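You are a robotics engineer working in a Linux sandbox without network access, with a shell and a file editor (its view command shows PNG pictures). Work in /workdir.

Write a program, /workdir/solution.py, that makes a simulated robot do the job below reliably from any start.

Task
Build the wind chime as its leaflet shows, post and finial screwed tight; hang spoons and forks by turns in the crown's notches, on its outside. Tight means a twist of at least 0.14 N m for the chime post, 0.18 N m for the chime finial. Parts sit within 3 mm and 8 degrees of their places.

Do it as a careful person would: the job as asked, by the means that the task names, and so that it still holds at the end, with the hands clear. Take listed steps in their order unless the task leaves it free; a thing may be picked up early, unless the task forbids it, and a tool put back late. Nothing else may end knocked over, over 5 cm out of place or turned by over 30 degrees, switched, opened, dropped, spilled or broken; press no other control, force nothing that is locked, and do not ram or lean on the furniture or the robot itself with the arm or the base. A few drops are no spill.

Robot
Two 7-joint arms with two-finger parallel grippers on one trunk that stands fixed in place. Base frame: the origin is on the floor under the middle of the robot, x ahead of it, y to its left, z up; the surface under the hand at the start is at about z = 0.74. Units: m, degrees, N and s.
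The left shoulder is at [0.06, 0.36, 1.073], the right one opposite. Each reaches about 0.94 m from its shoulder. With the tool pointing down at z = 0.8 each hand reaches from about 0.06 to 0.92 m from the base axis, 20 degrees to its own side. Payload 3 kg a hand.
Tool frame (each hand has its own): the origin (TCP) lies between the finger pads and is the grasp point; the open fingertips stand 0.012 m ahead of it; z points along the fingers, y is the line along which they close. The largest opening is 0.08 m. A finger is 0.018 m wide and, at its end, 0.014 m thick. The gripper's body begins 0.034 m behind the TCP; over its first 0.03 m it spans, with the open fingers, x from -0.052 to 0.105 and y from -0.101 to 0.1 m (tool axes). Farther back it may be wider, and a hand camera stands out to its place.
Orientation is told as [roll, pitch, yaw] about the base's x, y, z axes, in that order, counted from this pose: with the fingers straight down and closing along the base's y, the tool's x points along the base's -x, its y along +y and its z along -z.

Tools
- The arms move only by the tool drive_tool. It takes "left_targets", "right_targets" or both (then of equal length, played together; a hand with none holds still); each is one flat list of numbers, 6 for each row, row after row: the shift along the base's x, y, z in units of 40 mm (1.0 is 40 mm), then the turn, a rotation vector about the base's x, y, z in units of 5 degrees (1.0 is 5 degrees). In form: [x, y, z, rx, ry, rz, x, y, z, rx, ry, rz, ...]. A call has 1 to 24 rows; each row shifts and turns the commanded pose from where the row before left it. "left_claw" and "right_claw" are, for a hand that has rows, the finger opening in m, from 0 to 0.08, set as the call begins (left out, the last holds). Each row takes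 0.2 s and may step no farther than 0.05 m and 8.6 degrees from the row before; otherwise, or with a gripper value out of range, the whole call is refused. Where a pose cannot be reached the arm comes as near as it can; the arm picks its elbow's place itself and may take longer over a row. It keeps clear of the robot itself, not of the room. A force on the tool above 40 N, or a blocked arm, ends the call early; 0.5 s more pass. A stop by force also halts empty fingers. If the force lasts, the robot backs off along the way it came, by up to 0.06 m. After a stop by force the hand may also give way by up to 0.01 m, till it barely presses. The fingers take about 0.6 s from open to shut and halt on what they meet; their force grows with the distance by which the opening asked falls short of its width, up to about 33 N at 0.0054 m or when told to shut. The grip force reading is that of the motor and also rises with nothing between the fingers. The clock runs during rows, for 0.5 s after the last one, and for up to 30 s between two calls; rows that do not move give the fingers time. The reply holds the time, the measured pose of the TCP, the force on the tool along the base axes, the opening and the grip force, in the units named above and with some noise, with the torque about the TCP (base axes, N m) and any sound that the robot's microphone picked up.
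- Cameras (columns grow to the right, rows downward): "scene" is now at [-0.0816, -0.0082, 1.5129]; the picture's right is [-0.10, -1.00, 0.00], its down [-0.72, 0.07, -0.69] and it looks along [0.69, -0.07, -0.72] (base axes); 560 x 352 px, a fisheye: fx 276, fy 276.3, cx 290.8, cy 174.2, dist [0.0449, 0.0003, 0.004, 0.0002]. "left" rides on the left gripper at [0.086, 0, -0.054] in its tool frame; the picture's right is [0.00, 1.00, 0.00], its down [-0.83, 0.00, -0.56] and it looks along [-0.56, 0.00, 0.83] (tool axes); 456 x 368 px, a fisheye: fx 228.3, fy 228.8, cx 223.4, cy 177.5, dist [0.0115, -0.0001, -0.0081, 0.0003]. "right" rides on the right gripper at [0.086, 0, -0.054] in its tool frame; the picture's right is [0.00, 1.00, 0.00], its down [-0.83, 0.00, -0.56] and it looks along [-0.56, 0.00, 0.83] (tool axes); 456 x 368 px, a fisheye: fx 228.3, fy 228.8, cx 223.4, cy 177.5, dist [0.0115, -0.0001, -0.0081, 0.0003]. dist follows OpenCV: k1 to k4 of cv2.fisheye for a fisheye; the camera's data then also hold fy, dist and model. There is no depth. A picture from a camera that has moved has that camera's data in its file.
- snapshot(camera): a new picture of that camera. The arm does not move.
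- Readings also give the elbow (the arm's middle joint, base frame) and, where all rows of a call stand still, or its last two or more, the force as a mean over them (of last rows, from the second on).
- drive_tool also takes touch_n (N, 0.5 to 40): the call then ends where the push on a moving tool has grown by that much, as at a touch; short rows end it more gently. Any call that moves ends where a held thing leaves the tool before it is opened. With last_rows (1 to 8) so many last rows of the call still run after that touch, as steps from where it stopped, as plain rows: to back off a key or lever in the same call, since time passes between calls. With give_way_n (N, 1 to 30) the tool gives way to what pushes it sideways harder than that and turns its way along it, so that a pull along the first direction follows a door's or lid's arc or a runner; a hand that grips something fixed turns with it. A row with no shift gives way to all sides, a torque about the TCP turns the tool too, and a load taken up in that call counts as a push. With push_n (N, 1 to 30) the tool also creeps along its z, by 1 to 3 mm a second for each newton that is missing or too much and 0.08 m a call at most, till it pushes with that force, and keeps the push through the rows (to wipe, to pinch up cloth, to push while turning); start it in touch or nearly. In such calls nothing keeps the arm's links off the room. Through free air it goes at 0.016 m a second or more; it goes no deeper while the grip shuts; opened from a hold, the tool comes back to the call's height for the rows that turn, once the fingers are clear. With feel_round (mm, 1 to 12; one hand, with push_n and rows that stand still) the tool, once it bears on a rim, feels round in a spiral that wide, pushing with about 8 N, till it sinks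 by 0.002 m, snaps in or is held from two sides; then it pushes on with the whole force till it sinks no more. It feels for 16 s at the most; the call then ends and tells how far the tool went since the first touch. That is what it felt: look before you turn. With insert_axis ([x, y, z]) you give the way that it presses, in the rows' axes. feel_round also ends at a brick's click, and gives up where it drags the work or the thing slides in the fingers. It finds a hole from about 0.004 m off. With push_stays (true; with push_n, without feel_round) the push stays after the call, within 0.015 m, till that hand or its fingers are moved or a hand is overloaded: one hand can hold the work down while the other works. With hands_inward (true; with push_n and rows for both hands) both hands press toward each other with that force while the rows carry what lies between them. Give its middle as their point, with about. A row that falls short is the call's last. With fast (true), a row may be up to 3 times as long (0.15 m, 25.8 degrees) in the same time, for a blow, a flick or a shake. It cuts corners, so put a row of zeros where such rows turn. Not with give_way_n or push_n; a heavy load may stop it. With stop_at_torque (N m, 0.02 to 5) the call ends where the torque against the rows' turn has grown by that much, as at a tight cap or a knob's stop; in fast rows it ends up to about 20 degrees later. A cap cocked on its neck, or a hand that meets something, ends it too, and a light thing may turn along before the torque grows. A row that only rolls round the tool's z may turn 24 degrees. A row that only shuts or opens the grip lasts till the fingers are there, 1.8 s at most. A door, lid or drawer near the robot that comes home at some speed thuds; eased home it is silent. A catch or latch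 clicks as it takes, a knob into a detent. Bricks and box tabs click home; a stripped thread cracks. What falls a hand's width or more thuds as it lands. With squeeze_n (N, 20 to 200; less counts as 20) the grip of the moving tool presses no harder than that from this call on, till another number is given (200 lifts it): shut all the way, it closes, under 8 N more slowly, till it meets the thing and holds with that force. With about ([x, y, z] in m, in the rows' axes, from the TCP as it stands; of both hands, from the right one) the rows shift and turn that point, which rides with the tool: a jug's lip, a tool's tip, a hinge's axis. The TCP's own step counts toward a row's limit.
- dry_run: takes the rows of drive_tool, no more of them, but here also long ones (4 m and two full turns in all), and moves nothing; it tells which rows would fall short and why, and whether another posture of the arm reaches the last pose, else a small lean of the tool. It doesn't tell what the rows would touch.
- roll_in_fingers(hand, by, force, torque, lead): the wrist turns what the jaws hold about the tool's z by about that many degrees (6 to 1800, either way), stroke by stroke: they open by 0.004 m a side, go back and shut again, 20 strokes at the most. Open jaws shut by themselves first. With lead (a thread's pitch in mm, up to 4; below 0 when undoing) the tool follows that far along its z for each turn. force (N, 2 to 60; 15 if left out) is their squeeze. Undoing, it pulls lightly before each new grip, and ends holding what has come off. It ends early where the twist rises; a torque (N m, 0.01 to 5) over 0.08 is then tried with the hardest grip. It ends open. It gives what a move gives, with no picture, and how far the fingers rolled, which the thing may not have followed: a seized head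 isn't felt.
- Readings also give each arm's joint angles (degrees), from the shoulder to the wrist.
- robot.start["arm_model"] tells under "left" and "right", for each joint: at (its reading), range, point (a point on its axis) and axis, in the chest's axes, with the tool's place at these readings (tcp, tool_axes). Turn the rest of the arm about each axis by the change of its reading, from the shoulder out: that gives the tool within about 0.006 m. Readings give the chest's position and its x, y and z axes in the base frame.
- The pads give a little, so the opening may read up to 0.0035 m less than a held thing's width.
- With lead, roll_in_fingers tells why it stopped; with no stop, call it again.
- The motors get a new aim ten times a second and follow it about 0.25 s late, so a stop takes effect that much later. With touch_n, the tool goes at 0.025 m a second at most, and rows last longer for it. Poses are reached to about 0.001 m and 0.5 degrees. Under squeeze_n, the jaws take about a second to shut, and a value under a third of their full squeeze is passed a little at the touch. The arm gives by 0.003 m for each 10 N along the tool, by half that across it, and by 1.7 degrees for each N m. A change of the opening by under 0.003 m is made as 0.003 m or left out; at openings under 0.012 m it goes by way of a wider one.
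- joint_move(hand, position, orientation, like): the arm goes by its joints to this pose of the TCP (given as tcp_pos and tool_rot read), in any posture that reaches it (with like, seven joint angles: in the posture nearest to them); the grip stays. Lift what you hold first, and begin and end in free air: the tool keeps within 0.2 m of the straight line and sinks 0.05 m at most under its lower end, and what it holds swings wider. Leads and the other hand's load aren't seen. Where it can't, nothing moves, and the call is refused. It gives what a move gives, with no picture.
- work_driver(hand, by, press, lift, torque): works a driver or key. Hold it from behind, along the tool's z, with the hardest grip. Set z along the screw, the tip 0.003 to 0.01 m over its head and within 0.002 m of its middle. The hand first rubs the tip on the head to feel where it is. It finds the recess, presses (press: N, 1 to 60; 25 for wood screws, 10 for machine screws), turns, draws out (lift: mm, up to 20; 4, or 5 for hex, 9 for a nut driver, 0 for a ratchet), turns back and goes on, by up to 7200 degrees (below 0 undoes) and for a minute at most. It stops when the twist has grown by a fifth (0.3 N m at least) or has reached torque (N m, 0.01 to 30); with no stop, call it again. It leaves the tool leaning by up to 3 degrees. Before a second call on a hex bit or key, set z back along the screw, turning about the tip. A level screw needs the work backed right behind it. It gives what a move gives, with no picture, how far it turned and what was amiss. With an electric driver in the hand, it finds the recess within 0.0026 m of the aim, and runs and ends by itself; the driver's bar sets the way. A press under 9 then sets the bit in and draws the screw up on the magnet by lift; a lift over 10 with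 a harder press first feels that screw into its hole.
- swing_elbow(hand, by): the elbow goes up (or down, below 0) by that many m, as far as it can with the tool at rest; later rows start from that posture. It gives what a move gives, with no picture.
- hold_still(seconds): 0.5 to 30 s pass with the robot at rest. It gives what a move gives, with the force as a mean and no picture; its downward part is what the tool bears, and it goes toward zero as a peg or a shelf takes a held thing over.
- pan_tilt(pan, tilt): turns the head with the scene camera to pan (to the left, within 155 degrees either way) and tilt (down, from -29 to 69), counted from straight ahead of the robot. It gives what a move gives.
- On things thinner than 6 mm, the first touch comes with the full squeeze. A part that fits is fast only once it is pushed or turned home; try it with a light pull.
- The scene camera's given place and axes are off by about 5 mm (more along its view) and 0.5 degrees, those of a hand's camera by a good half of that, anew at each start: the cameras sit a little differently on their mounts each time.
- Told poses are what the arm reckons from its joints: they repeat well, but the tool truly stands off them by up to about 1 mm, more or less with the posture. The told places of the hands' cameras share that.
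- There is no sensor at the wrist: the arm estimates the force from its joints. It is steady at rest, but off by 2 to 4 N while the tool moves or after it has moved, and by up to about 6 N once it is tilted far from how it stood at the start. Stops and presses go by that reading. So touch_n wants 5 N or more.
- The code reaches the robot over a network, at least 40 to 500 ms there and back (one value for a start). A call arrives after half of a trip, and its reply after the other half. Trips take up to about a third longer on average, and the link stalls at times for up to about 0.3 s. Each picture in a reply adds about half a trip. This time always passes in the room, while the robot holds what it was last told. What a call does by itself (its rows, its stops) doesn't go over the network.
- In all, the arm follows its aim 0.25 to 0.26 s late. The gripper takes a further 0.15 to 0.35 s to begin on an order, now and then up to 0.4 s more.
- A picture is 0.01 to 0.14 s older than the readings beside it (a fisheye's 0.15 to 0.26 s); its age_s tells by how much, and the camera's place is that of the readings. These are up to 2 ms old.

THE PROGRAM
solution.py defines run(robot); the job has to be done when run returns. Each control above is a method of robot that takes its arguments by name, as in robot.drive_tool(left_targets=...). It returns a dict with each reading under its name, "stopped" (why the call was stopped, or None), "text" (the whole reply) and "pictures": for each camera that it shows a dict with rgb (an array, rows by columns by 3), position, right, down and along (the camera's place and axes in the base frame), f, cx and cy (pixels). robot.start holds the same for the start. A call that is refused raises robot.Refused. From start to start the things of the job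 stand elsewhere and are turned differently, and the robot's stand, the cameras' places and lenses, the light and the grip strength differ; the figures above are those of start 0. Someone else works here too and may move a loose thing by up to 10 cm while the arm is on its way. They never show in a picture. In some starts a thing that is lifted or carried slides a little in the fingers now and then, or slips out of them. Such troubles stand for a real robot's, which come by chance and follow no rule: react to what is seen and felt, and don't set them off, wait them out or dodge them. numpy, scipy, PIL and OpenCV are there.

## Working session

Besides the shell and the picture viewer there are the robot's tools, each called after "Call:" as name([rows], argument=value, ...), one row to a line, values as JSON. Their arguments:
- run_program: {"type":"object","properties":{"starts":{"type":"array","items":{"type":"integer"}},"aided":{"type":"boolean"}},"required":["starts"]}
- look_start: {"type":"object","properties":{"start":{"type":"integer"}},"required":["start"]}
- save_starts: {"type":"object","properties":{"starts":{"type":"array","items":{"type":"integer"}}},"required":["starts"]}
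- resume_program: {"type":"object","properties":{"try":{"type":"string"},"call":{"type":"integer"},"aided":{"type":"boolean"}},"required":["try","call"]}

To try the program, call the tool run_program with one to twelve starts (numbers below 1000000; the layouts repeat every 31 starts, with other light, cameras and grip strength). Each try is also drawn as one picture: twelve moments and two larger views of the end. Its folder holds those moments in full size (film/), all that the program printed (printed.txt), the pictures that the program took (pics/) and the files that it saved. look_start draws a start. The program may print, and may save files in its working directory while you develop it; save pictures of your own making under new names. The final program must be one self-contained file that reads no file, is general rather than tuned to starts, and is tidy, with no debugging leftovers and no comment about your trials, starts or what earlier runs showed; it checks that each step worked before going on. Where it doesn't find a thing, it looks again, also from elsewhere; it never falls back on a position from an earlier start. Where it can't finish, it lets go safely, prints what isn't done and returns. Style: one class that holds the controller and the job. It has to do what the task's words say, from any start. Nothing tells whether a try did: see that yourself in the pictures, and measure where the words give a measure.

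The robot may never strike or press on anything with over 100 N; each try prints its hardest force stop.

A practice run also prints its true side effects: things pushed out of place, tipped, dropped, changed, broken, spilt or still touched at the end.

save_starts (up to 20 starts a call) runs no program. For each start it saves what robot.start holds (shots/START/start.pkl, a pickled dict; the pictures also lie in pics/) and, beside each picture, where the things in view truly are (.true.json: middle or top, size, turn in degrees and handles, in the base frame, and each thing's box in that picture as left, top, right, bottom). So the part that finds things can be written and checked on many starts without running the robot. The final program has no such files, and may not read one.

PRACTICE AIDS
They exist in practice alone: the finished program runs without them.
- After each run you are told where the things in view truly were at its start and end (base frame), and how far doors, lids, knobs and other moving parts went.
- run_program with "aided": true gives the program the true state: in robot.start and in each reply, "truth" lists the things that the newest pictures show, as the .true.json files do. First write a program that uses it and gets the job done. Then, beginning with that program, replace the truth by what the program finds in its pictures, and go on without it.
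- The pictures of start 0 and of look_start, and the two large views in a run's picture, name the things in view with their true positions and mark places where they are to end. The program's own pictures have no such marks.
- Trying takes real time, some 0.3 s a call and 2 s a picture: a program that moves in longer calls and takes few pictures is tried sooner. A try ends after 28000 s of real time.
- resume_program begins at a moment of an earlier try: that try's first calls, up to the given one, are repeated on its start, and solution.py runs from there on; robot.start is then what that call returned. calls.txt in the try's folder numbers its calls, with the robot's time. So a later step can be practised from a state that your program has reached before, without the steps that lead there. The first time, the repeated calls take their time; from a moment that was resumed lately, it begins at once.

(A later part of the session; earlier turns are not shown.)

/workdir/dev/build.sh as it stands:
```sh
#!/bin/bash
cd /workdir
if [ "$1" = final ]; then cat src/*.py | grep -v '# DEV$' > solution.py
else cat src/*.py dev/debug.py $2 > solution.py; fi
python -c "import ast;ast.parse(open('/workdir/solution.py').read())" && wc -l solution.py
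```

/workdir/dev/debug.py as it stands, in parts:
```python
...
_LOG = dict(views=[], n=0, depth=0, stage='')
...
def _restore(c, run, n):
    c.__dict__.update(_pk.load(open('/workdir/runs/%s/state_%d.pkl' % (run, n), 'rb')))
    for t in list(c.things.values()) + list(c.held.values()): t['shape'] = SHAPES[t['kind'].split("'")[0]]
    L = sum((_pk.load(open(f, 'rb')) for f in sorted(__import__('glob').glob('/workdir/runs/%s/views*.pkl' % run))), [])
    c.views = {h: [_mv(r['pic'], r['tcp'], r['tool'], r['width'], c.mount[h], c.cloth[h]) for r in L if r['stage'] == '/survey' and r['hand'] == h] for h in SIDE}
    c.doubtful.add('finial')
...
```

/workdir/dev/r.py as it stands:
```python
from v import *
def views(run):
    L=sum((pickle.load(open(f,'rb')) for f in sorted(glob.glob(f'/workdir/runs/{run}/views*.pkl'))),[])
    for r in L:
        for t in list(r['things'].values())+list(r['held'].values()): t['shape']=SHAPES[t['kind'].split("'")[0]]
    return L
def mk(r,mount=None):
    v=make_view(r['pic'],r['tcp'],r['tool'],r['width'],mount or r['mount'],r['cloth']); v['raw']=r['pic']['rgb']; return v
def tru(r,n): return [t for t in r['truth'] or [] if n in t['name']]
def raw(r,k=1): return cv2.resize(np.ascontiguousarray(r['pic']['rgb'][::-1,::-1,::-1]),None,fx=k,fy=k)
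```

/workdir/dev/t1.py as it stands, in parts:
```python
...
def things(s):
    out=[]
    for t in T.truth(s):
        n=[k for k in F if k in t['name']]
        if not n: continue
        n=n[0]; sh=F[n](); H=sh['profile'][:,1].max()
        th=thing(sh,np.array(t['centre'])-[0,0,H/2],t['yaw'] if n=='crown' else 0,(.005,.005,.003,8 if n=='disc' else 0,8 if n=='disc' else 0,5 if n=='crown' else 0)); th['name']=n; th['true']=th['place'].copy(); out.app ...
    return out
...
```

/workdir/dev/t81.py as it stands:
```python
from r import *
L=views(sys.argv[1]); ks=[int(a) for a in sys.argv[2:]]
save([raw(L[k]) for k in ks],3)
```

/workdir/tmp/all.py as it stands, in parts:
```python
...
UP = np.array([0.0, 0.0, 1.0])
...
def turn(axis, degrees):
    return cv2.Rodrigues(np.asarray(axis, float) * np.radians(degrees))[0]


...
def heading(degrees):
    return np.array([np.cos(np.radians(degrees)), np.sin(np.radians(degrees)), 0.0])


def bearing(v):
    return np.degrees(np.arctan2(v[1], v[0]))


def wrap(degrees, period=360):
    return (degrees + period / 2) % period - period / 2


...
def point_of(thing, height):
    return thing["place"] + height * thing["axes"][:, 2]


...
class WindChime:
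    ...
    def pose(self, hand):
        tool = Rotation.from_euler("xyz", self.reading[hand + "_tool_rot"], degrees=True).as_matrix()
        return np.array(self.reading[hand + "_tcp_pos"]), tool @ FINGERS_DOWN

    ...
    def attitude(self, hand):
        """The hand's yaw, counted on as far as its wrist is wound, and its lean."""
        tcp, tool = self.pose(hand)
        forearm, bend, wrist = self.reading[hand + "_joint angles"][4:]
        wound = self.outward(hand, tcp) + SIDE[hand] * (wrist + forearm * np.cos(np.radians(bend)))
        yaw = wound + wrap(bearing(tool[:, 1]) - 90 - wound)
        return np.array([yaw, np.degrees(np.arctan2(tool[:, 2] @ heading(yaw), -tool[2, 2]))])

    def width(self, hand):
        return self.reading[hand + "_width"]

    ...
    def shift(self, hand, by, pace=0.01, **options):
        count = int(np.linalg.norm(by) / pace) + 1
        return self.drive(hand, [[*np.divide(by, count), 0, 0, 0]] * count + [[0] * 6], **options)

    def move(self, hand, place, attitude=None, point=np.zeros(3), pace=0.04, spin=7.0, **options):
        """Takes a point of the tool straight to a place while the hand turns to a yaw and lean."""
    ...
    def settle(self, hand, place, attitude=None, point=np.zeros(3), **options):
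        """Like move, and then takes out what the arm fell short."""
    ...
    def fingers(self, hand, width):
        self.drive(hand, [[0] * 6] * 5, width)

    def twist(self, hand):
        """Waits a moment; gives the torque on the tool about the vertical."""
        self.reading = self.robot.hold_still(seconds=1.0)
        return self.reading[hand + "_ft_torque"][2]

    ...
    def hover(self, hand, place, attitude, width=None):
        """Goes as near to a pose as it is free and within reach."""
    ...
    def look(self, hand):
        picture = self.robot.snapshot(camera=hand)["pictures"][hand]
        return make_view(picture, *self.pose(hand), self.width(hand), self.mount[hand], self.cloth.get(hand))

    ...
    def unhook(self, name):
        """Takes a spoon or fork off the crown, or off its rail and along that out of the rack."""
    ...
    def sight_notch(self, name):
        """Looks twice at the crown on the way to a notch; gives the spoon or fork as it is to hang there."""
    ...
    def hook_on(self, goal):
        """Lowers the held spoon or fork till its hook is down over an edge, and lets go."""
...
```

View /workdir/tmp/a.png

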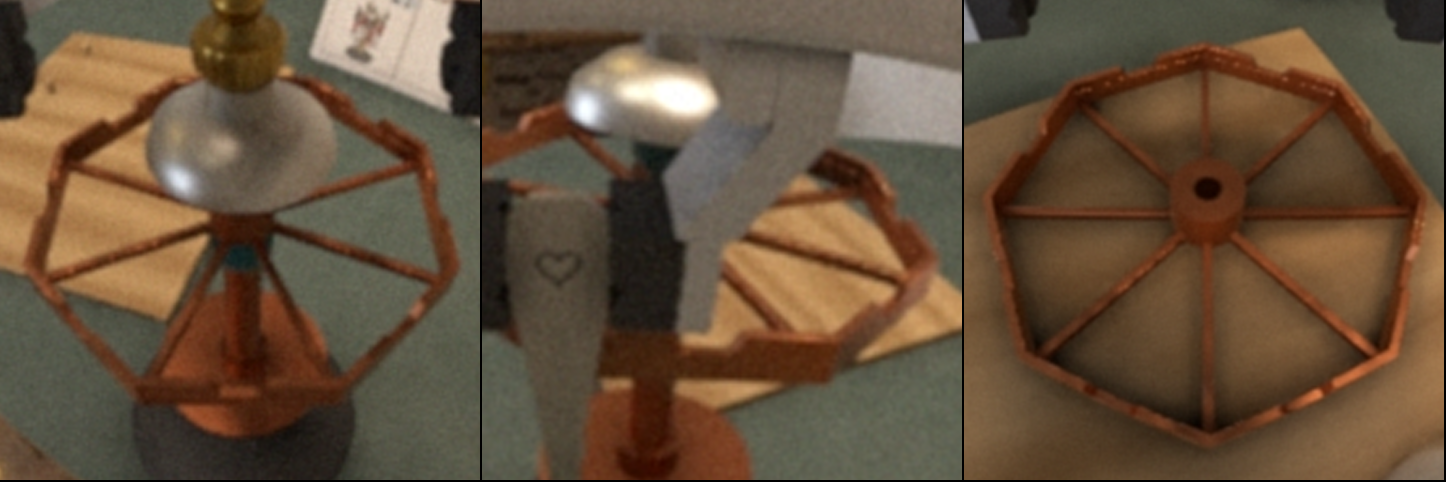

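```bash
cd /workdir; cat > dev/x8.py <<'E'
def _tru(c, tag):
    c.look('right'); print('Trouble', tag, [(t['name'][-5:], t.get('yaw', t.get('turn')), np.round(t['centre'], 4).tolist()) for t in _LOG['views'][-1]['truth'] if any(n in t['name'] for n in ('foot', 'crown', 'finial', 'post'))])
def _script(c):
    _restore(c, '045_start98', 575); h = 'right'
    crown = c.things['crown']; yaw = 90 + wrap(bearing(crown['axes'][:, 0]) + 22.5 - 90, 45); C = crown['place']
    place = C - 0.056 * heading(yaw) + 0.009 * UP
    c.hover(h, place + 0.06 * UP - 0.02 * heading(yaw), (yaw, 20), 0.016); _tru(c, 'before')
    c.settle(h, place, (yaw, 20), pace=0.005, touch_n=7); c.fingers(h, 0.009)
    tcp, tool = c.pose(h)
    for k in range(1, 5):
        c.move(h, C, (yaw - 11 * k, 20), (C - tcp) @ tool, spin=2, touch_n=14); c.twist(h)
        print('Trouble', k, c.reading['right_wrist_force'], c.reading['right_ft_torque'], c.attitude(h))
    c.fingers(h, 0.016); c.twist(h); print('Trouble free', c.reading['right_wrist_force'], c.reading['right_ft_torque'])
    c.shift(h, 0.06 * UP - 0.02 * heading(c.attitude(h)[0])); _tru(c, 'spoke')
    top = point_of(c.things['foot'], 0.242 + 0.012)
    c.hover(h, top + 0.05 * UP, (90, 0), 0.045); c.settle(h, top, (90, 0), pace=0.005, touch_n=7); c.fingers(h, 0); c.twist(h)
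    print('Trouble grip', c.reading['right_wrist_force'], c.reading['right_ft_torque'], c.width(h))
    for k in range(1, 5):
        c.move(h, top, (90 - 22 * k, 0), spin=3); c.twist(h)
        print('Trouble', k, c.reading['right_wrist_force'], c.reading['right_ft_torque'], c.attitude(h))
    c.fingers(h, 0.045); c.twist(h); print('Trouble free', c.reading['right_wrist_force'], c.reading['right_ft_torque'])
    c.shift(h, 0.05 * UP); c.hover(h, top + 0.05 * UP - 0.06 * heading(0), (0, 0), 0.08); _tru(c, 'finial')
E
dev/build.sh dev dev/x8.py
```

```text
2232 solution.py
```

Call:
resume_program(try="045_start98", call=575, aided=true)

```text
start 98: the program ran to its end; ended at 1249 s after 37 calls; force stops 0; side effects: none; picture: runs/046_start98/film.png
truly, at the start (base frame, m): chime foot middle [0.763, -0.027, 0.757], turned 87.0 degrees; clapper disc middle [0.596, 0.314, 0.756], turned -95.0 degrees; copper tube middle [0.772, 0.337, 0.783], turned -75.0 degrees; chime bead middle [0.672, 0.237, 0.758], turned 16.0 degrees; copper crown middle [0.827, 0.222, 0.757], turned -75.0 degrees; chime bead middle [0.716, 0.298, 0.758], turned -102.0 degrees; chime dome middle [0.708, 0.165, 0.761], turned -75.0 degrees; chime spoon middle [0.715, -0.178, 0.831], turned -95.0 degrees; chime fork middle [0.793, -0.212, 0.831], turned -95.0 degrees; chime spoon middle [0.711, -0.231, 0.831], turned -95.0 degrees; chime fork middle [0.788, -0.266, 0.831], turned -95.0 degrees; chime spoon middle [0.706, -0.285, 0.831], turned -95.0 degrees; chime fork middle [0.783, -0.32, 0.831], turned -95.0 degrees; chime spoon middle [0.701, -0.339, 0.831], turned -95.0 degrees; chime fork middle [0.779, -0.374, 0.831], turned -95.0 degrees; chime post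 middle [0.839, 0.355, 0.864], turned -75.0 degrees
truly, at the end (base frame, m): chime foot middle [0.611, 0.007, 0.757], turned 99.0 degrees; clapper disc middle [0.611, 0.007, 0.82], turned 168.0 degrees; copper tube middle [0.611, 0.006, 0.863], turned 173.0 degrees; chime bead middle [0.611, 0.007, 0.908], turned 1.0 degrees; copper crown middle [0.611, 0.007, 0.927], turned -105.0 degrees; chime bead middle [0.611, 0.007, 0.946], turned -136.0 degrees; chime dome middle [0.611, 0.006, 0.969], turned -63.0 degrees; chime spoon middle [0.715, -0.178, 0.831], turned -95.0 degrees; chime fork middle [0.793, -0.212, 0.831], turned -95.0 degrees; chime spoon middle [0.711, -0.231, 0.831], turned -95.0 degrees; chime fork middle [0.788, -0.266, 0.831], turned -95.0 degrees; chime spoon middle [0.706, -0.285, 0.831], turned -95.0 degrees; chime fork middle [0.783, -0.32, 0.831], turned -95.0 degrees; chime spoon middle [0.701, -0.339, 0.831], turned -95.0 degrees; chime fork middle [0.779, -0.374, 0.831], turned -95.0 degrees; chime post middle [0.611, 0.007, 0.878], turned -109.0 degrees
Trouble before [(' foot', 100.0, [0.611, 0.007, 0.757]), ('crown', -101.0, [0.612, 0.007, 0.927]), (' post', -109.0, [0.611, 0.007, 0.878])]
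Trouble 1 [0.8, 0.3, 0.4] [-0.11, 0.09, 0.0] [89.9655 20.2001]
Trouble 2 [-1.3, 0.8, 1.4] [-0.17, -0.07, -0.14] [78.9021 19.9005]
Trouble 3 [-0.3, 1.4, 1.2] [-0.11, 0.0, -0.05] [67.6 20.3]
Trouble 4 [0.7, -2.2, -0.8] [0.2, 0.07, 0.1] [56.6658 20.0001]
Trouble free [0.8, -1.9, -0.7] [0.26, 0.1, 0.05]
Trouble spoke [(' foot', 99.0, [0.611, 0.007, 0.757]), ('crown', -103.0, [0.611, 0.007, 0.927]), (' post', -109.0, [0.611, 0.007, 0.878])]
Trouble grip [1.3, 1.3, 0.1] [-0.09, 0.22, -0.04] 0.0252
Trouble 1 [-0.6, 2.4, -0.2] [-0.19, 0.1, -0.02] [68.3003  0.2   ]
Trouble 2 [-3.1, -0.1, 0.5] [-0.05, 0.12, 0.08] [45.7995 -0.3   ]
Trouble 3 [-1.7, 2.2, -1.8] [0.05, 0.06, 0.06] [24.0998  0.1   ]
Trouble 4 [0.0, 0.9, -0.7] [0.01, 0.09, 0.13] [1.8 0.1]
Trouble free [-0.4, 0.6, -0.6] [0.03, 0.13, 0.06]
Trouble finial [(' foot', 99.0, [0.611, 0.007, 0.757]), ('crown', -105.0, [0.611, 0.007, 0.927]), (' post', -109.0, [0.611, 0.007, 0.878])]

END cpu 0
```

```bash
cd /workdir/dev; python t81.py 046_start98 0 1 2; grep -a "drive\|>>" ../runs/046_start98/log.txt | cut -c1-135 | sed 's/ q .*//' | sed -n '4,16p'; python -c "
from r import *
L=views('046_start98')
for r in L: print([{k:v for k,v in t.items() if k in('name','yaw','size')} for t in r['truth'] if 'finial' in t['name'] or 'crown' in t['name'] or 'dome' in t['name']])"
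```

```text
    >> 4 stopped in row 12 (right hand): the force on the tool changed by as much as was asked; the commanded pose now lies on the row'
      .5 drive r t1197 [0.6225, -0.054, 0.9443] [-0.1, -19.9, 100.5] F [-2.2, 0.7, -0.2] Tz -0.15 w 0.0081 0.0
      .6 drive r t1199 [0.6106, -0.0552, 0.9451] [-0.1, -20.2, 90.0] F [0.7, 0.4, 0.3] Tz -0.01 w 0.0081 0.0
      .8 drive r t1203 [0.5993, -0.0544, 0.9437] [0.3, -20.0, 78.8] F [-1.3, 0.8, 1.4] Tz -0.15 w 0.0081 0.1
      .10 drive r t1206 [0.5883, -0.0507, 0.9438] [0.0, -20.3, 67.6] F [-0.3, 1.4, 1.2] Tz -0.08 w 0.0081 0.0
      .12 drive r t1210 [0.5769, -0.0448, 0.9446] [-0.1, -20.0, 56.7] F [0.8, -2.2, -0.8] Tz 0.12 w 0.0081 0.1
      .14 drive r t1213 [0.577, -0.0447, 0.9446] [-0.1, -20.0, 56.7] F [0.9, -2.2, -0.8] Tz 0.01 w 0.0159 0.0
      .16 drive r t1217 [0.5654, -0.0616, 1.005] [-0.1, -20.0, 56.7] F [-0.9, -0.2, -0.5] Tz 0.02 w 0.0163 0.0
      .18 drive r t1218 [0.5656, -0.0618, 1.0435] [-0.1, -19.9, 56.7] F [-0.3, 0.7, -0.7] Tz -0.06 w 0.0451 0.1
      .19 drive r t1220 [0.6108, 0.0063, 1.0447] [0.3, 0.1, 90.0] F [-0.5, -0.4, -0.6] Tz -0.06 w 0.0451 0.0
      .20 drive r t1223 [0.6109, 0.0064, 0.9937] [-0.2, 0.1, 89.9] F [1.9, 1.1, 0.3] Tz 0.05 w 0.0451 0.2
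      .21 drive r t1225 [0.6106, 0.0064, 0.9938] [-0.1, 0.1, 89.9] F [0.9, 0.8, 0.4] Tz -0.07 w 0.0252 22.7
      .23 drive r t1229 [0.6104, 0.0065, 0.9938] [0.0, -0.2, 68.3] F [-0.5, 2.1, -0.2] Tz 0.0 w 0.0255 23.0
[{'name': 'copper crown', 'size': [0.143, 0.143, 0.018], 'yaw': -101.0}, {'name': 'chime dome', 'size': [0.06, 0.06, 0.026], 'yaw': -58.0}]
[{'name': 'copper crown', 'size': [0.143, 0.143, 0.018], 'yaw': -103.0}, {'name': 'chime dome', 'size': [0.06, 0.06, 0.026], 'yaw': -60.0}]
[{'name': 'copper crown', 'size': [0.143, 0.143, 0.018], 'yaw': -105.0}, {'name': 'chime dome', 'size': [0.06, 0.06, 0.026], 'yaw': -63.0}]
```

View /workdir/tmp/a.png

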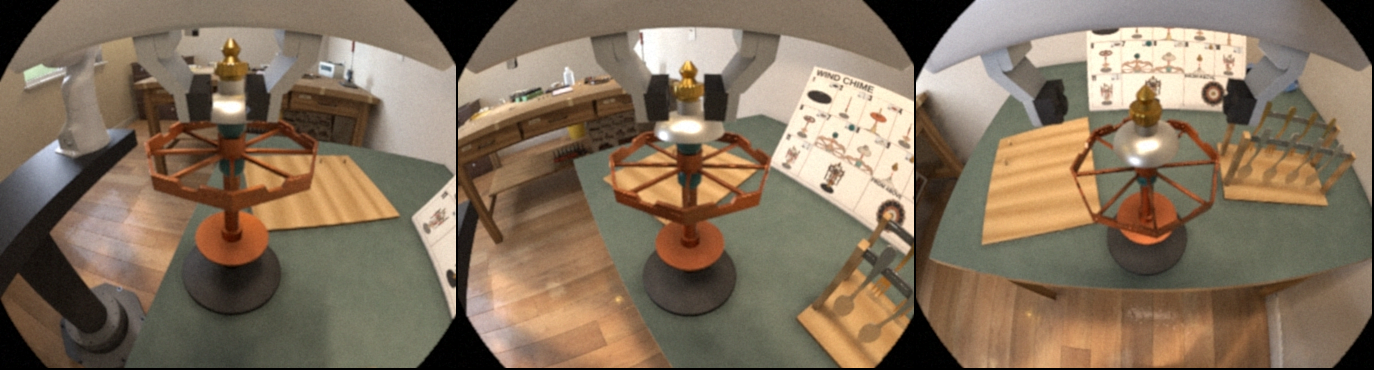

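```bash
cd /workdir; grep -a -A3 " roll_\| roll " runs/045_start98/log.txt | grep -a "roll\|>>" | cut -c1-330 | sed 's/ q .*//'; grep -a "drive\|>>" runs/046_start98/log.txt | cut -c1-135 | sed 's/ q .*//' | sed -n '16,22p'
```

```text
 #152 roll post 1150
      .153 roll_ l t325 [0.6114, 0.0069, 0.9798] [-0.2, 0.5, 105.6] F [1.1, -0.8, 0.9] Tz 0.13 w 0.0148 0.2
    >> 153 fingers rolled: 1120.0
    >> 153 strokes: 7
 #556 roll finial 1080
      .557 roll_ l t1050 [0.6107, 0.007, 0.9964] [-0.9, 0.4, 146.9] F [0.3, -1.8, 1.6] Tz -0.02 w 0.0392 0.1
    >> 557 fingers rolled: 1080.0
    >> 557 strokes: 7
 #557 roll finial 1080
      .558 roll_ l t1111 [0.611, 0.007, 0.9928] [-0.8, 0.7, 106.3] F [-0.5, -0.9, 0.4] Tz 0.29 w 0.0392 0.1
    >> 558 fingers rolled: 940.0
    >> 558 strokes: 6
 #558 roll finial 1080
      .559 roll_ l t1154 [0.6104, 0.007, 0.9918] [-0.3, -0.7, -17.3] F [0.3, -1.4, 0.9] Tz 0.04 w 0.0396 0.0
    >> 559 fingers rolled: 223.0
    >> 559 strokes: 5
    >> 559 stopped: it turns too hard, or the strokes slip, at about 0.26 N m
 #567 roll finial 180
      .568 roll_ l t1176 [0.6113, 0.0063, 0.995] [0.0, 0.2, -37.6] F [-1.6, 0.3, 0.2] Tz -0.21 w 0.0392 0.0
    >> 568 fingers rolled: 1.0
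    >> 568 strokes: 2
    >> 568 stopped: the twist at the wrist rose to the torque asked for
      .23 drive r t1229 [0.6104, 0.0065, 0.9938] [0.0, -0.2, 68.3] F [-0.5, 2.1, -0.2] Tz 0.0 w 0.0255 23.0
      .25 drive r t1233 [0.6107, 0.0067, 0.9938] [0.1, 0.3, 45.9] F [-3.0, -0.2, 0.6] Tz 0.12 w 0.0252 23.2
      .27 drive r t1237 [0.6112, 0.0068, 0.9939] [-0.1, -0.1, 24.1] F [-1.6, 2.2, -1.9] Tz 0.09 w 0.0255 22.4
      .29 drive r t1241 [0.611, 0.0067, 0.9939] [0.0, -0.1, 1.8] F [-0.1, 0.8, -0.5] Tz 0.17 w 0.0252 23.2
      .31 drive r t1244 [0.6109, 0.0067, 0.9939] [0.0, -0.2, 1.8] F [-0.5, 0.5, -0.6] Tz 0.07 w 0.0451 0.0
      .33 drive r t1248 [0.6106, 0.0065, 1.0439] [0.0, -0.1, 1.8] F [0.3, 1.0, -0.5] Tz 0.02 w 0.0451 0.0
      .34 drive r t1249 [0.5508, 0.0067, 1.0444] [-0.4, 0.0, -0.1] F [-0.8, 0.9, 0.3] Tz -0.11 w 0.0799 0.1
```

```bash
cd /workdir; cat > dev/x8.py <<'E'
def _tru(c, tag):
    c.look('right'); print('Trouble', tag, [(t['name'][-5:], t.get('yaw'), np.round(t['centre'], 4).tolist()) for t in _LOG['views'][-1]['truth'] if any(n in t['name'] for n in ('foot', 'crown', 'finial', 'post', 'dome', 'disc'))])
def _script(c):
    _restore(c, '045_start98', 575); h = 'right'
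    release = c.release
    def swing(hand):
        C = c.things['crown']['place']; tcp, tool = c.pose(h); yaw, lean = c.attitude(h); c.twist(h)
        print('Trouble 0', c.reading['right_wrist_force'], c.attitude(h))
        for k in range(1, 4):
            ok = c.move(h, C, (yaw - 30 * k, lean), (C - tcp) @ tool, spin=2, touch_n=7)
            print('Trouble', k, ok, c.reading['right_wrist_force'], c.attitude(h), c.width(h))
            if not ok: break
        c.things['crown']['axes'] = turn(UP, c.attitude(h)[0] - yaw) @ c.things['crown']['axes']
        return release(hand)
    c.release = swing
    for name in ('spoon 1', 'spoon 2'):
        c.notches[name] = 100 + wrap(bearing(c.things['crown']['axes'][:, 0]) - 100, 45)
        c.unhook(name); goal = c.sight_notch(name); _tru(c, 'before'); c.hook_on(goal); _tru(c, 'after')
E
dev/build.sh dev dev/x8.py
```

```text
2228 solution.py
```

Call:
resume_program(try="045_start98", call=575, aided=true)

```text
start 98: the program ran to its end; ended at 1188 s after 2 calls; force stops 0; side effects: none; picture: runs/047_start98/film.png
truly, at the start (base frame, m): chime foot middle [0.763, -0.027, 0.757], turned 87.0 degrees; clapper disc middle [0.596, 0.314, 0.756], turned -95.0 degrees; copper tube middle [0.772, 0.337, 0.783], turned -75.0 degrees; chime bead middle [0.672, 0.237, 0.758], turned 16.0 degrees; copper crown middle [0.827, 0.222, 0.757], turned -75.0 degrees; chime bead middle [0.716, 0.298, 0.758], turned -102.0 degrees; chime dome middle [0.708, 0.165, 0.761], turned -75.0 degrees; chime spoon middle [0.715, -0.178, 0.831], turned -95.0 degrees; chime fork middle [0.793, -0.212, 0.831], turned -95.0 degrees; chime spoon middle [0.711, -0.231, 0.831], turned -95.0 degrees; chime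 fork middle [0.788, -0.266, 0.831], turned -95.0 degrees; chime spoon middle [0.706, -0.285, 0.831], turned -95.0 degrees; chime fork middle [0.783, -0.32, 0.831], turned -95.0 degrees; chime spoon middle [0.701, -0.339, 0.831], turned -95.0 degrees; chime fork middle [0.779, -0.374, 0.831], turned -95.0 degrees; chime post middle [0.839, 0.355, 0.864], turned -75.0 degrees
truly, at the end (base frame, m): chime foot middle [0.611, 0.007, 0.757], turned 100.0 degrees; clapper disc middle [0.612, 0.007, 0.82], turned 170.0 degrees; copper tube middle [0.611, 0.007, 0.863], turned 176.0 degrees; chime bead middle [0.612, 0.007, 0.908], turned 5.0 degrees; copper crown middle [0.612, 0.007, 0.927], turned -101.0 degrees; chime bead middle [0.611, 0.007, 0.946], turned -131.0 degrees; chime dome middle [0.611, 0.007, 0.969], turned -58.0 degrees; chime spoon middle [0.715, -0.178, 0.831], turned -95.0 degrees; chime fork middle [0.793, -0.212, 0.831], turned -95.0 degrees; chime spoon middle [0.711, -0.231, 0.831], turned -95.0 degrees; chime fork middle [0.788, -0.266, 0.831], turned -95.0 degrees; chime spoon middle [0.706, -0.285, 0.831], turned -95.0 degrees; chime fork middle [0.783, -0.32, 0.831], turned -95.0 degrees; chime spoon middle [0.701, -0.339, 0.831], turned -95.0 degrees; chime fork middle [0.779, -0.374, 0.831], turned -95.0 degrees; chime post middle [0.611, 0.007, 0.878], turned -109.0 degrees
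^^^^^^^^^^^^^^^^^^^^^^^^^^^^^^^^^^^^^^^^^^^^^^^^^^^^^^^^^^^^^^^^^^^^^^^^^^^^^^^^^^^^^^^^^^^^^^^
AttributeError: Can't get local object '_script.<locals>.swing'

END cpu 0
```

```bash
cd /workdir; sed -i 's/    c.release = swing/    WindChime.release = lambda self, hand: swing(hand)/' dev/x8.py; dev/build.sh dev dev/x8.py
```

```text
2228 solution.py
```

Call:
resume_program(try="045_start98", call=575, aided=true)

```text
start 98: the program ran to its end; ended at 1283 s after 69 calls; force stops 0; side effects: none; picture: runs/048_start98/film.png
truly, at the start (base frame, m): chime foot middle [0.763, -0.027, 0.757], turned 87.0 degrees; clapper disc middle [0.596, 0.314, 0.756], turned -95.0 degrees; copper tube middle [0.772, 0.337, 0.783], turned -75.0 degrees; chime bead middle [0.672, 0.237, 0.758], turned 16.0 degrees; copper crown middle [0.827, 0.222, 0.757], turned -75.0 degrees; chime bead middle [0.716, 0.298, 0.758], turned -102.0 degrees; chime dome middle [0.708, 0.165, 0.761], turned -75.0 degrees; chime spoon middle [0.715, -0.178, 0.831], turned -95.0 degrees; chime fork middle [0.793, -0.212, 0.831], turned -95.0 degrees; chime spoon middle [0.711, -0.231, 0.831], turned -95.0 degrees; chime fork middle [0.788, -0.266, 0.831], turned -95.0 degrees; chime spoon middle [0.706, -0.285, 0.831], turned -95.0 degrees; chime fork middle [0.783, -0.32, 0.831], turned -95.0 degrees; chime spoon middle [0.701, -0.339, 0.831], turned -95.0 degrees; chime fork middle [0.779, -0.374, 0.831], turned -95.0 degrees; chime post middle [0.839, 0.355, 0.864], turned -75.0 degrees
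truly, at the end (base frame, m): chime foot middle [0.608, 0.003, 0.757], turned 94.0 degrees; clapper disc middle [0.608, 0.003, 0.82], turned 163.0 degrees; copper tube middle [0.608, 0.003, 0.863], turned 169.0 degrees; chime bead middle [0.608, 0.003, 0.908], turned -2.0 degrees; copper crown middle [0.608, 0.003, 0.927], turned -109.0 degrees; chime bead middle [0.608, 0.003, 0.946], turned -138.0 degrees; chime dome middle [0.608, 0.003, 0.969], turned -65.0 degrees; chime spoon middle [0.585, -0.063, 0.884], turned -29.0 degrees; chime fork middle [0.793, -0.212, 0.831], turned -95.0 degrees; chime spoon middle [0.638, -0.059, 0.884], turned 21.0 degrees; chime fork middle [0.788, -0.266, 0.831], turned -95.0 degrees; chime spoon middle [0.706, -0.285, 0.831], turned -95.0 degrees; chime fork middle [0.783, -0.32, 0.831], turned -95.0 degrees; chime spoon middle [0.701, -0.339, 0.831], turned -95.0 degrees; chime fork middle [0.779, -0.374, 0.831], turned -95.0 degrees; chime post middle [0.608, 0.003, 0.878], turned -114.0 degrees
Trouble before [(' foot', 100.0, [0.611, 0.007, 0.757]), (' disc', 170.0, [0.612, 0.007, 0.82]), ('crown', -101.0, [0.612, 0.007, 0.927]), (' dome', -58.0, [0.611, 0.007, 0.969]), (' post', -109.0, [0.611, 0.007, 0.878])]
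Trouble 0 [0.4, 1.4, 0.6] [78.299 -0.2  ]
Trouble 1 False [0.5, 0.9, 1.1] [68.9002 -0.1   ] 0.0141
Trouble after [(' foot', 97.0, [0.609, 0.006, 0.757]), (' disc', 167.0, [0.61, 0.006, 0.82]), ('crown', -104.0, [0.609, 0.006, 0.927]), (' dome', -61.0, [0.609, 0.006, 0.969]), (' post', -111.0, [0.609, 0.006, 0.878])]
Trouble before [(' foot', 97.0, [0.609, 0.006, 0.757]), (' disc', 167.0, [0.61, 0.006, 0.82]), ('crown', -104.0, [0.609, 0.006, 0.927]), (' dome', -61.0, [0.609, 0.006, 0.969]), (' post', -111.0, [0.609, 0.006, 0.878])]
Trouble 0 [0.1, 1.1, 2.0] [120.1028   0.8   ]
Trouble 1 False [0.4, 0.7, -1.0] [110.8958   0.8   ] 0.0141
Trouble after [(' foot', 94.0, [0.608, 0.003, 0.757]), (' disc', 163.0, [0.608, 0.003, 0.82]), ('crown', -109.0, [0.608, 0.003, 0.927]), (' dome', -65.0, [0.608, 0.003, 0.969]), (' post', -114.0, [0.608, 0.003, 0.878])]

END cpu 3
```

```bash
cd /workdir
sed -n '209,240p' runs/045_start96/log.txt | grep -av "check_grip\| view" | cut -c1-130 | sed 's/ F .* w / w /' | head -18; cat dev/t84.py | head -20; grep -a -B9 "finial slipped\|finial has turned" runs/04[2-5]*/log.txt | grep -a "drive\|Trouble\|INJECT" | awk '/Trouble/{print last} {last=$0}' | sed 's/runs.//; s/.log.txt-//; s/ F .* w / w /; s/ q .*//; s/  */ /g' | cut -c1-110
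```

```text
Trouble: the finial slipped out of the fingers
#68 recover
 #68 back_off left
  #68 headroom left [[[-0.009, 0.009], [0.02, 0.034], [0.005, 0.012]], [[-0.009, 0.009], [0.02, 0.044], [-0.005, 0.005]], [[-0.011
      .69 drive l t134 [0.787, 0.2791, 0.9718] [0.2, 23.7, 55.9] w 0.04 0.0 q 8 52 -14 54 30 90 50
      .70 drive l t137 [0.7976, 0.2956, 1.0178] [0.2, 23.7, 55.9] w 0.04 0.0 q 4 58 -13 37 30 101 54
  #70 headroom left [[[-0.009, 0.009], [0.02, 0.034], [0.005, 0.012]], [[-0.009, 0.009], [0.02, 0.044], [-0.005, 0.005]], [[-0.011
 #70 back_off right
  #70 headroom right [[[-0.009, 0.009], [0.04, 0.054], [0.005, 0.012]], [[-0.009, 0.009], [0.04, 0.064], [-0.005, 0.005]], [[-0.01
 #70 park left
Trouble: the left hand finds no free way
#70 recover
 #70 back_off left
  #70 headroom left [[[-0.009, 0.009], [0.02, 0.034], [0.005, 0.012]], [[-0.009, 0.009], [0.02, 0.044], [-0.005, 0.005]], [[-0.011
 #70 back_off right
  #70 headroom right [[[-0.009, 0.009], [0.04, 0.054], [0.005, 0.012]], [[-0.009, 0.009], [0.04, 0.064], [-0.005, 0.005]], [[-0.01
 #70 park left
Trouble: the left hand finds no free way
from r import *
import time
D=pickle.load(open('/workdir/tmp/drops3.pkl','rb'))
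def ctl(S):
    c=WindChime.__new__(WindChime); c.__dict__.update(S)
    for t in c.things.values(): t['shape']=SHAPES[t['kind'].split("'")[0]]
    return c
if __name__=='__main__':
 for i,(run,n,name,S) in enumerate(D):
    if i%2!=int(sys.argv[1]): continue
    c=ctl(S); p=c.things[name]; yaw,lean=attitude_along(p); o='%2d %s t%4d '%(i,name,lean)
    for s,w in ((12,14),(26,13),(50,7),(75,5),(114,27 if 'spoon' in name else 21)):
        base=point_of(p,-s*MM)+p['axes'][:,0]*np.interp(-s,[-84,-58],[.008,0]); r='-'
        for off in (0,15,30,45,60):
            wid=(w+18*np.sin(np.radians(off)))/np.cos(np.radians(off))*MM+.012
            opts=[(yaw+180*k+d,l) for k in range(-1,4) for d in {off,-off} for l in range(-40,25,8)]
            pl=at_height(base,max(base[2],c.floor(base)+.0055))
            g=c.best_grip('right',[pl],hand_boxes(min(wid,.08)),opts,[name])
            if g: r='%d/l%d'%(off,g[0][1]); break
        o+=' s%d:%-8s'%(s,r)
042_start68 .499 drive l t1041 [0.7133, 0.1654, 0.803] [-0.1, -15.5, -99.4] w 0.0 28.0
042_start68 .527 drive l t1095 [0.6851, 0.1034, 0.7935] [0.3, 0.0, -36.3] w 0.0 27.4
043_start75 .1159 drive l t2118 [0.6753, 0.2263, 0.9725] [-0.5, -43.9, -74.5] w 0.0 28.3
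043_start79 .643 drive l t1099 [0.7812, 0.3315, 0.7843] [0.3, -0.2, -2.4] w 0.0 17.7
044_start87 .827 drive l t1674 [0.7283, 0.2602, 0.7839] [0.0, -0.2, -17.2] w 0.037 0.0
044_start89 .565 drive l t1192 [0.6845, 0.1465, 0.7837] [0.1, -0.1, -34.7] w 0.0125 28.2
044_start90 .432 drive l t886 [0.6887, 0.3487, 0.7866] [0.3, 33.4, -140.2] w 0.0 24.2
044_start90 .488 drive l t996 [0.7077, 0.2214, 0.8452] [-0.6, 45.8, 158.0] w 0.0 18.9
045_start96 .67 drive l t130 [0.7869, 0.2789, 0.9718] [0.2, 23.7, 56.1] w 0.0 30.8
045_start97 .511 drive l t1046 [0.6583, 0.1432, 0.8384] [0.1, -0.1, -34.9] w 0.0 33.8
```

```bash
cd /workdir; ls; wc -l src/*; cat dev/build.sh; ls runs | tail -20
```

```text
dev
pics
runs
shots
solution.py
src
src_027
src_030
src_031
src_036
src_043
src_045
start0
tmp
    54 src/a_head.py
   339 src/b_see.py
   103 src/c_shapes.py
   284 src/d_room.py
   476 src/e_robot.py
   886 src/f_job.py
  2142 total
#!/bin/bash
cd /workdir
if [ "$1" = final ]; then cat src/*.py | grep -v '# DEV$' > solution.py
else cat src/*.py dev/debug.py $2 > solution.py; fi
python -c "import ast;ast.parse(open('/workdir/solution.py').read())" && wc -l solution.py
044_start86
044_start87
044_start88
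044_start89
044_start90
044_start91
044_start92
044_start93
044_start94
045_start100
045_start101
045_start102
045_start95
045_start96
045_start97
045_start98
045_start99
046_start98
047_start98
048_start98
```

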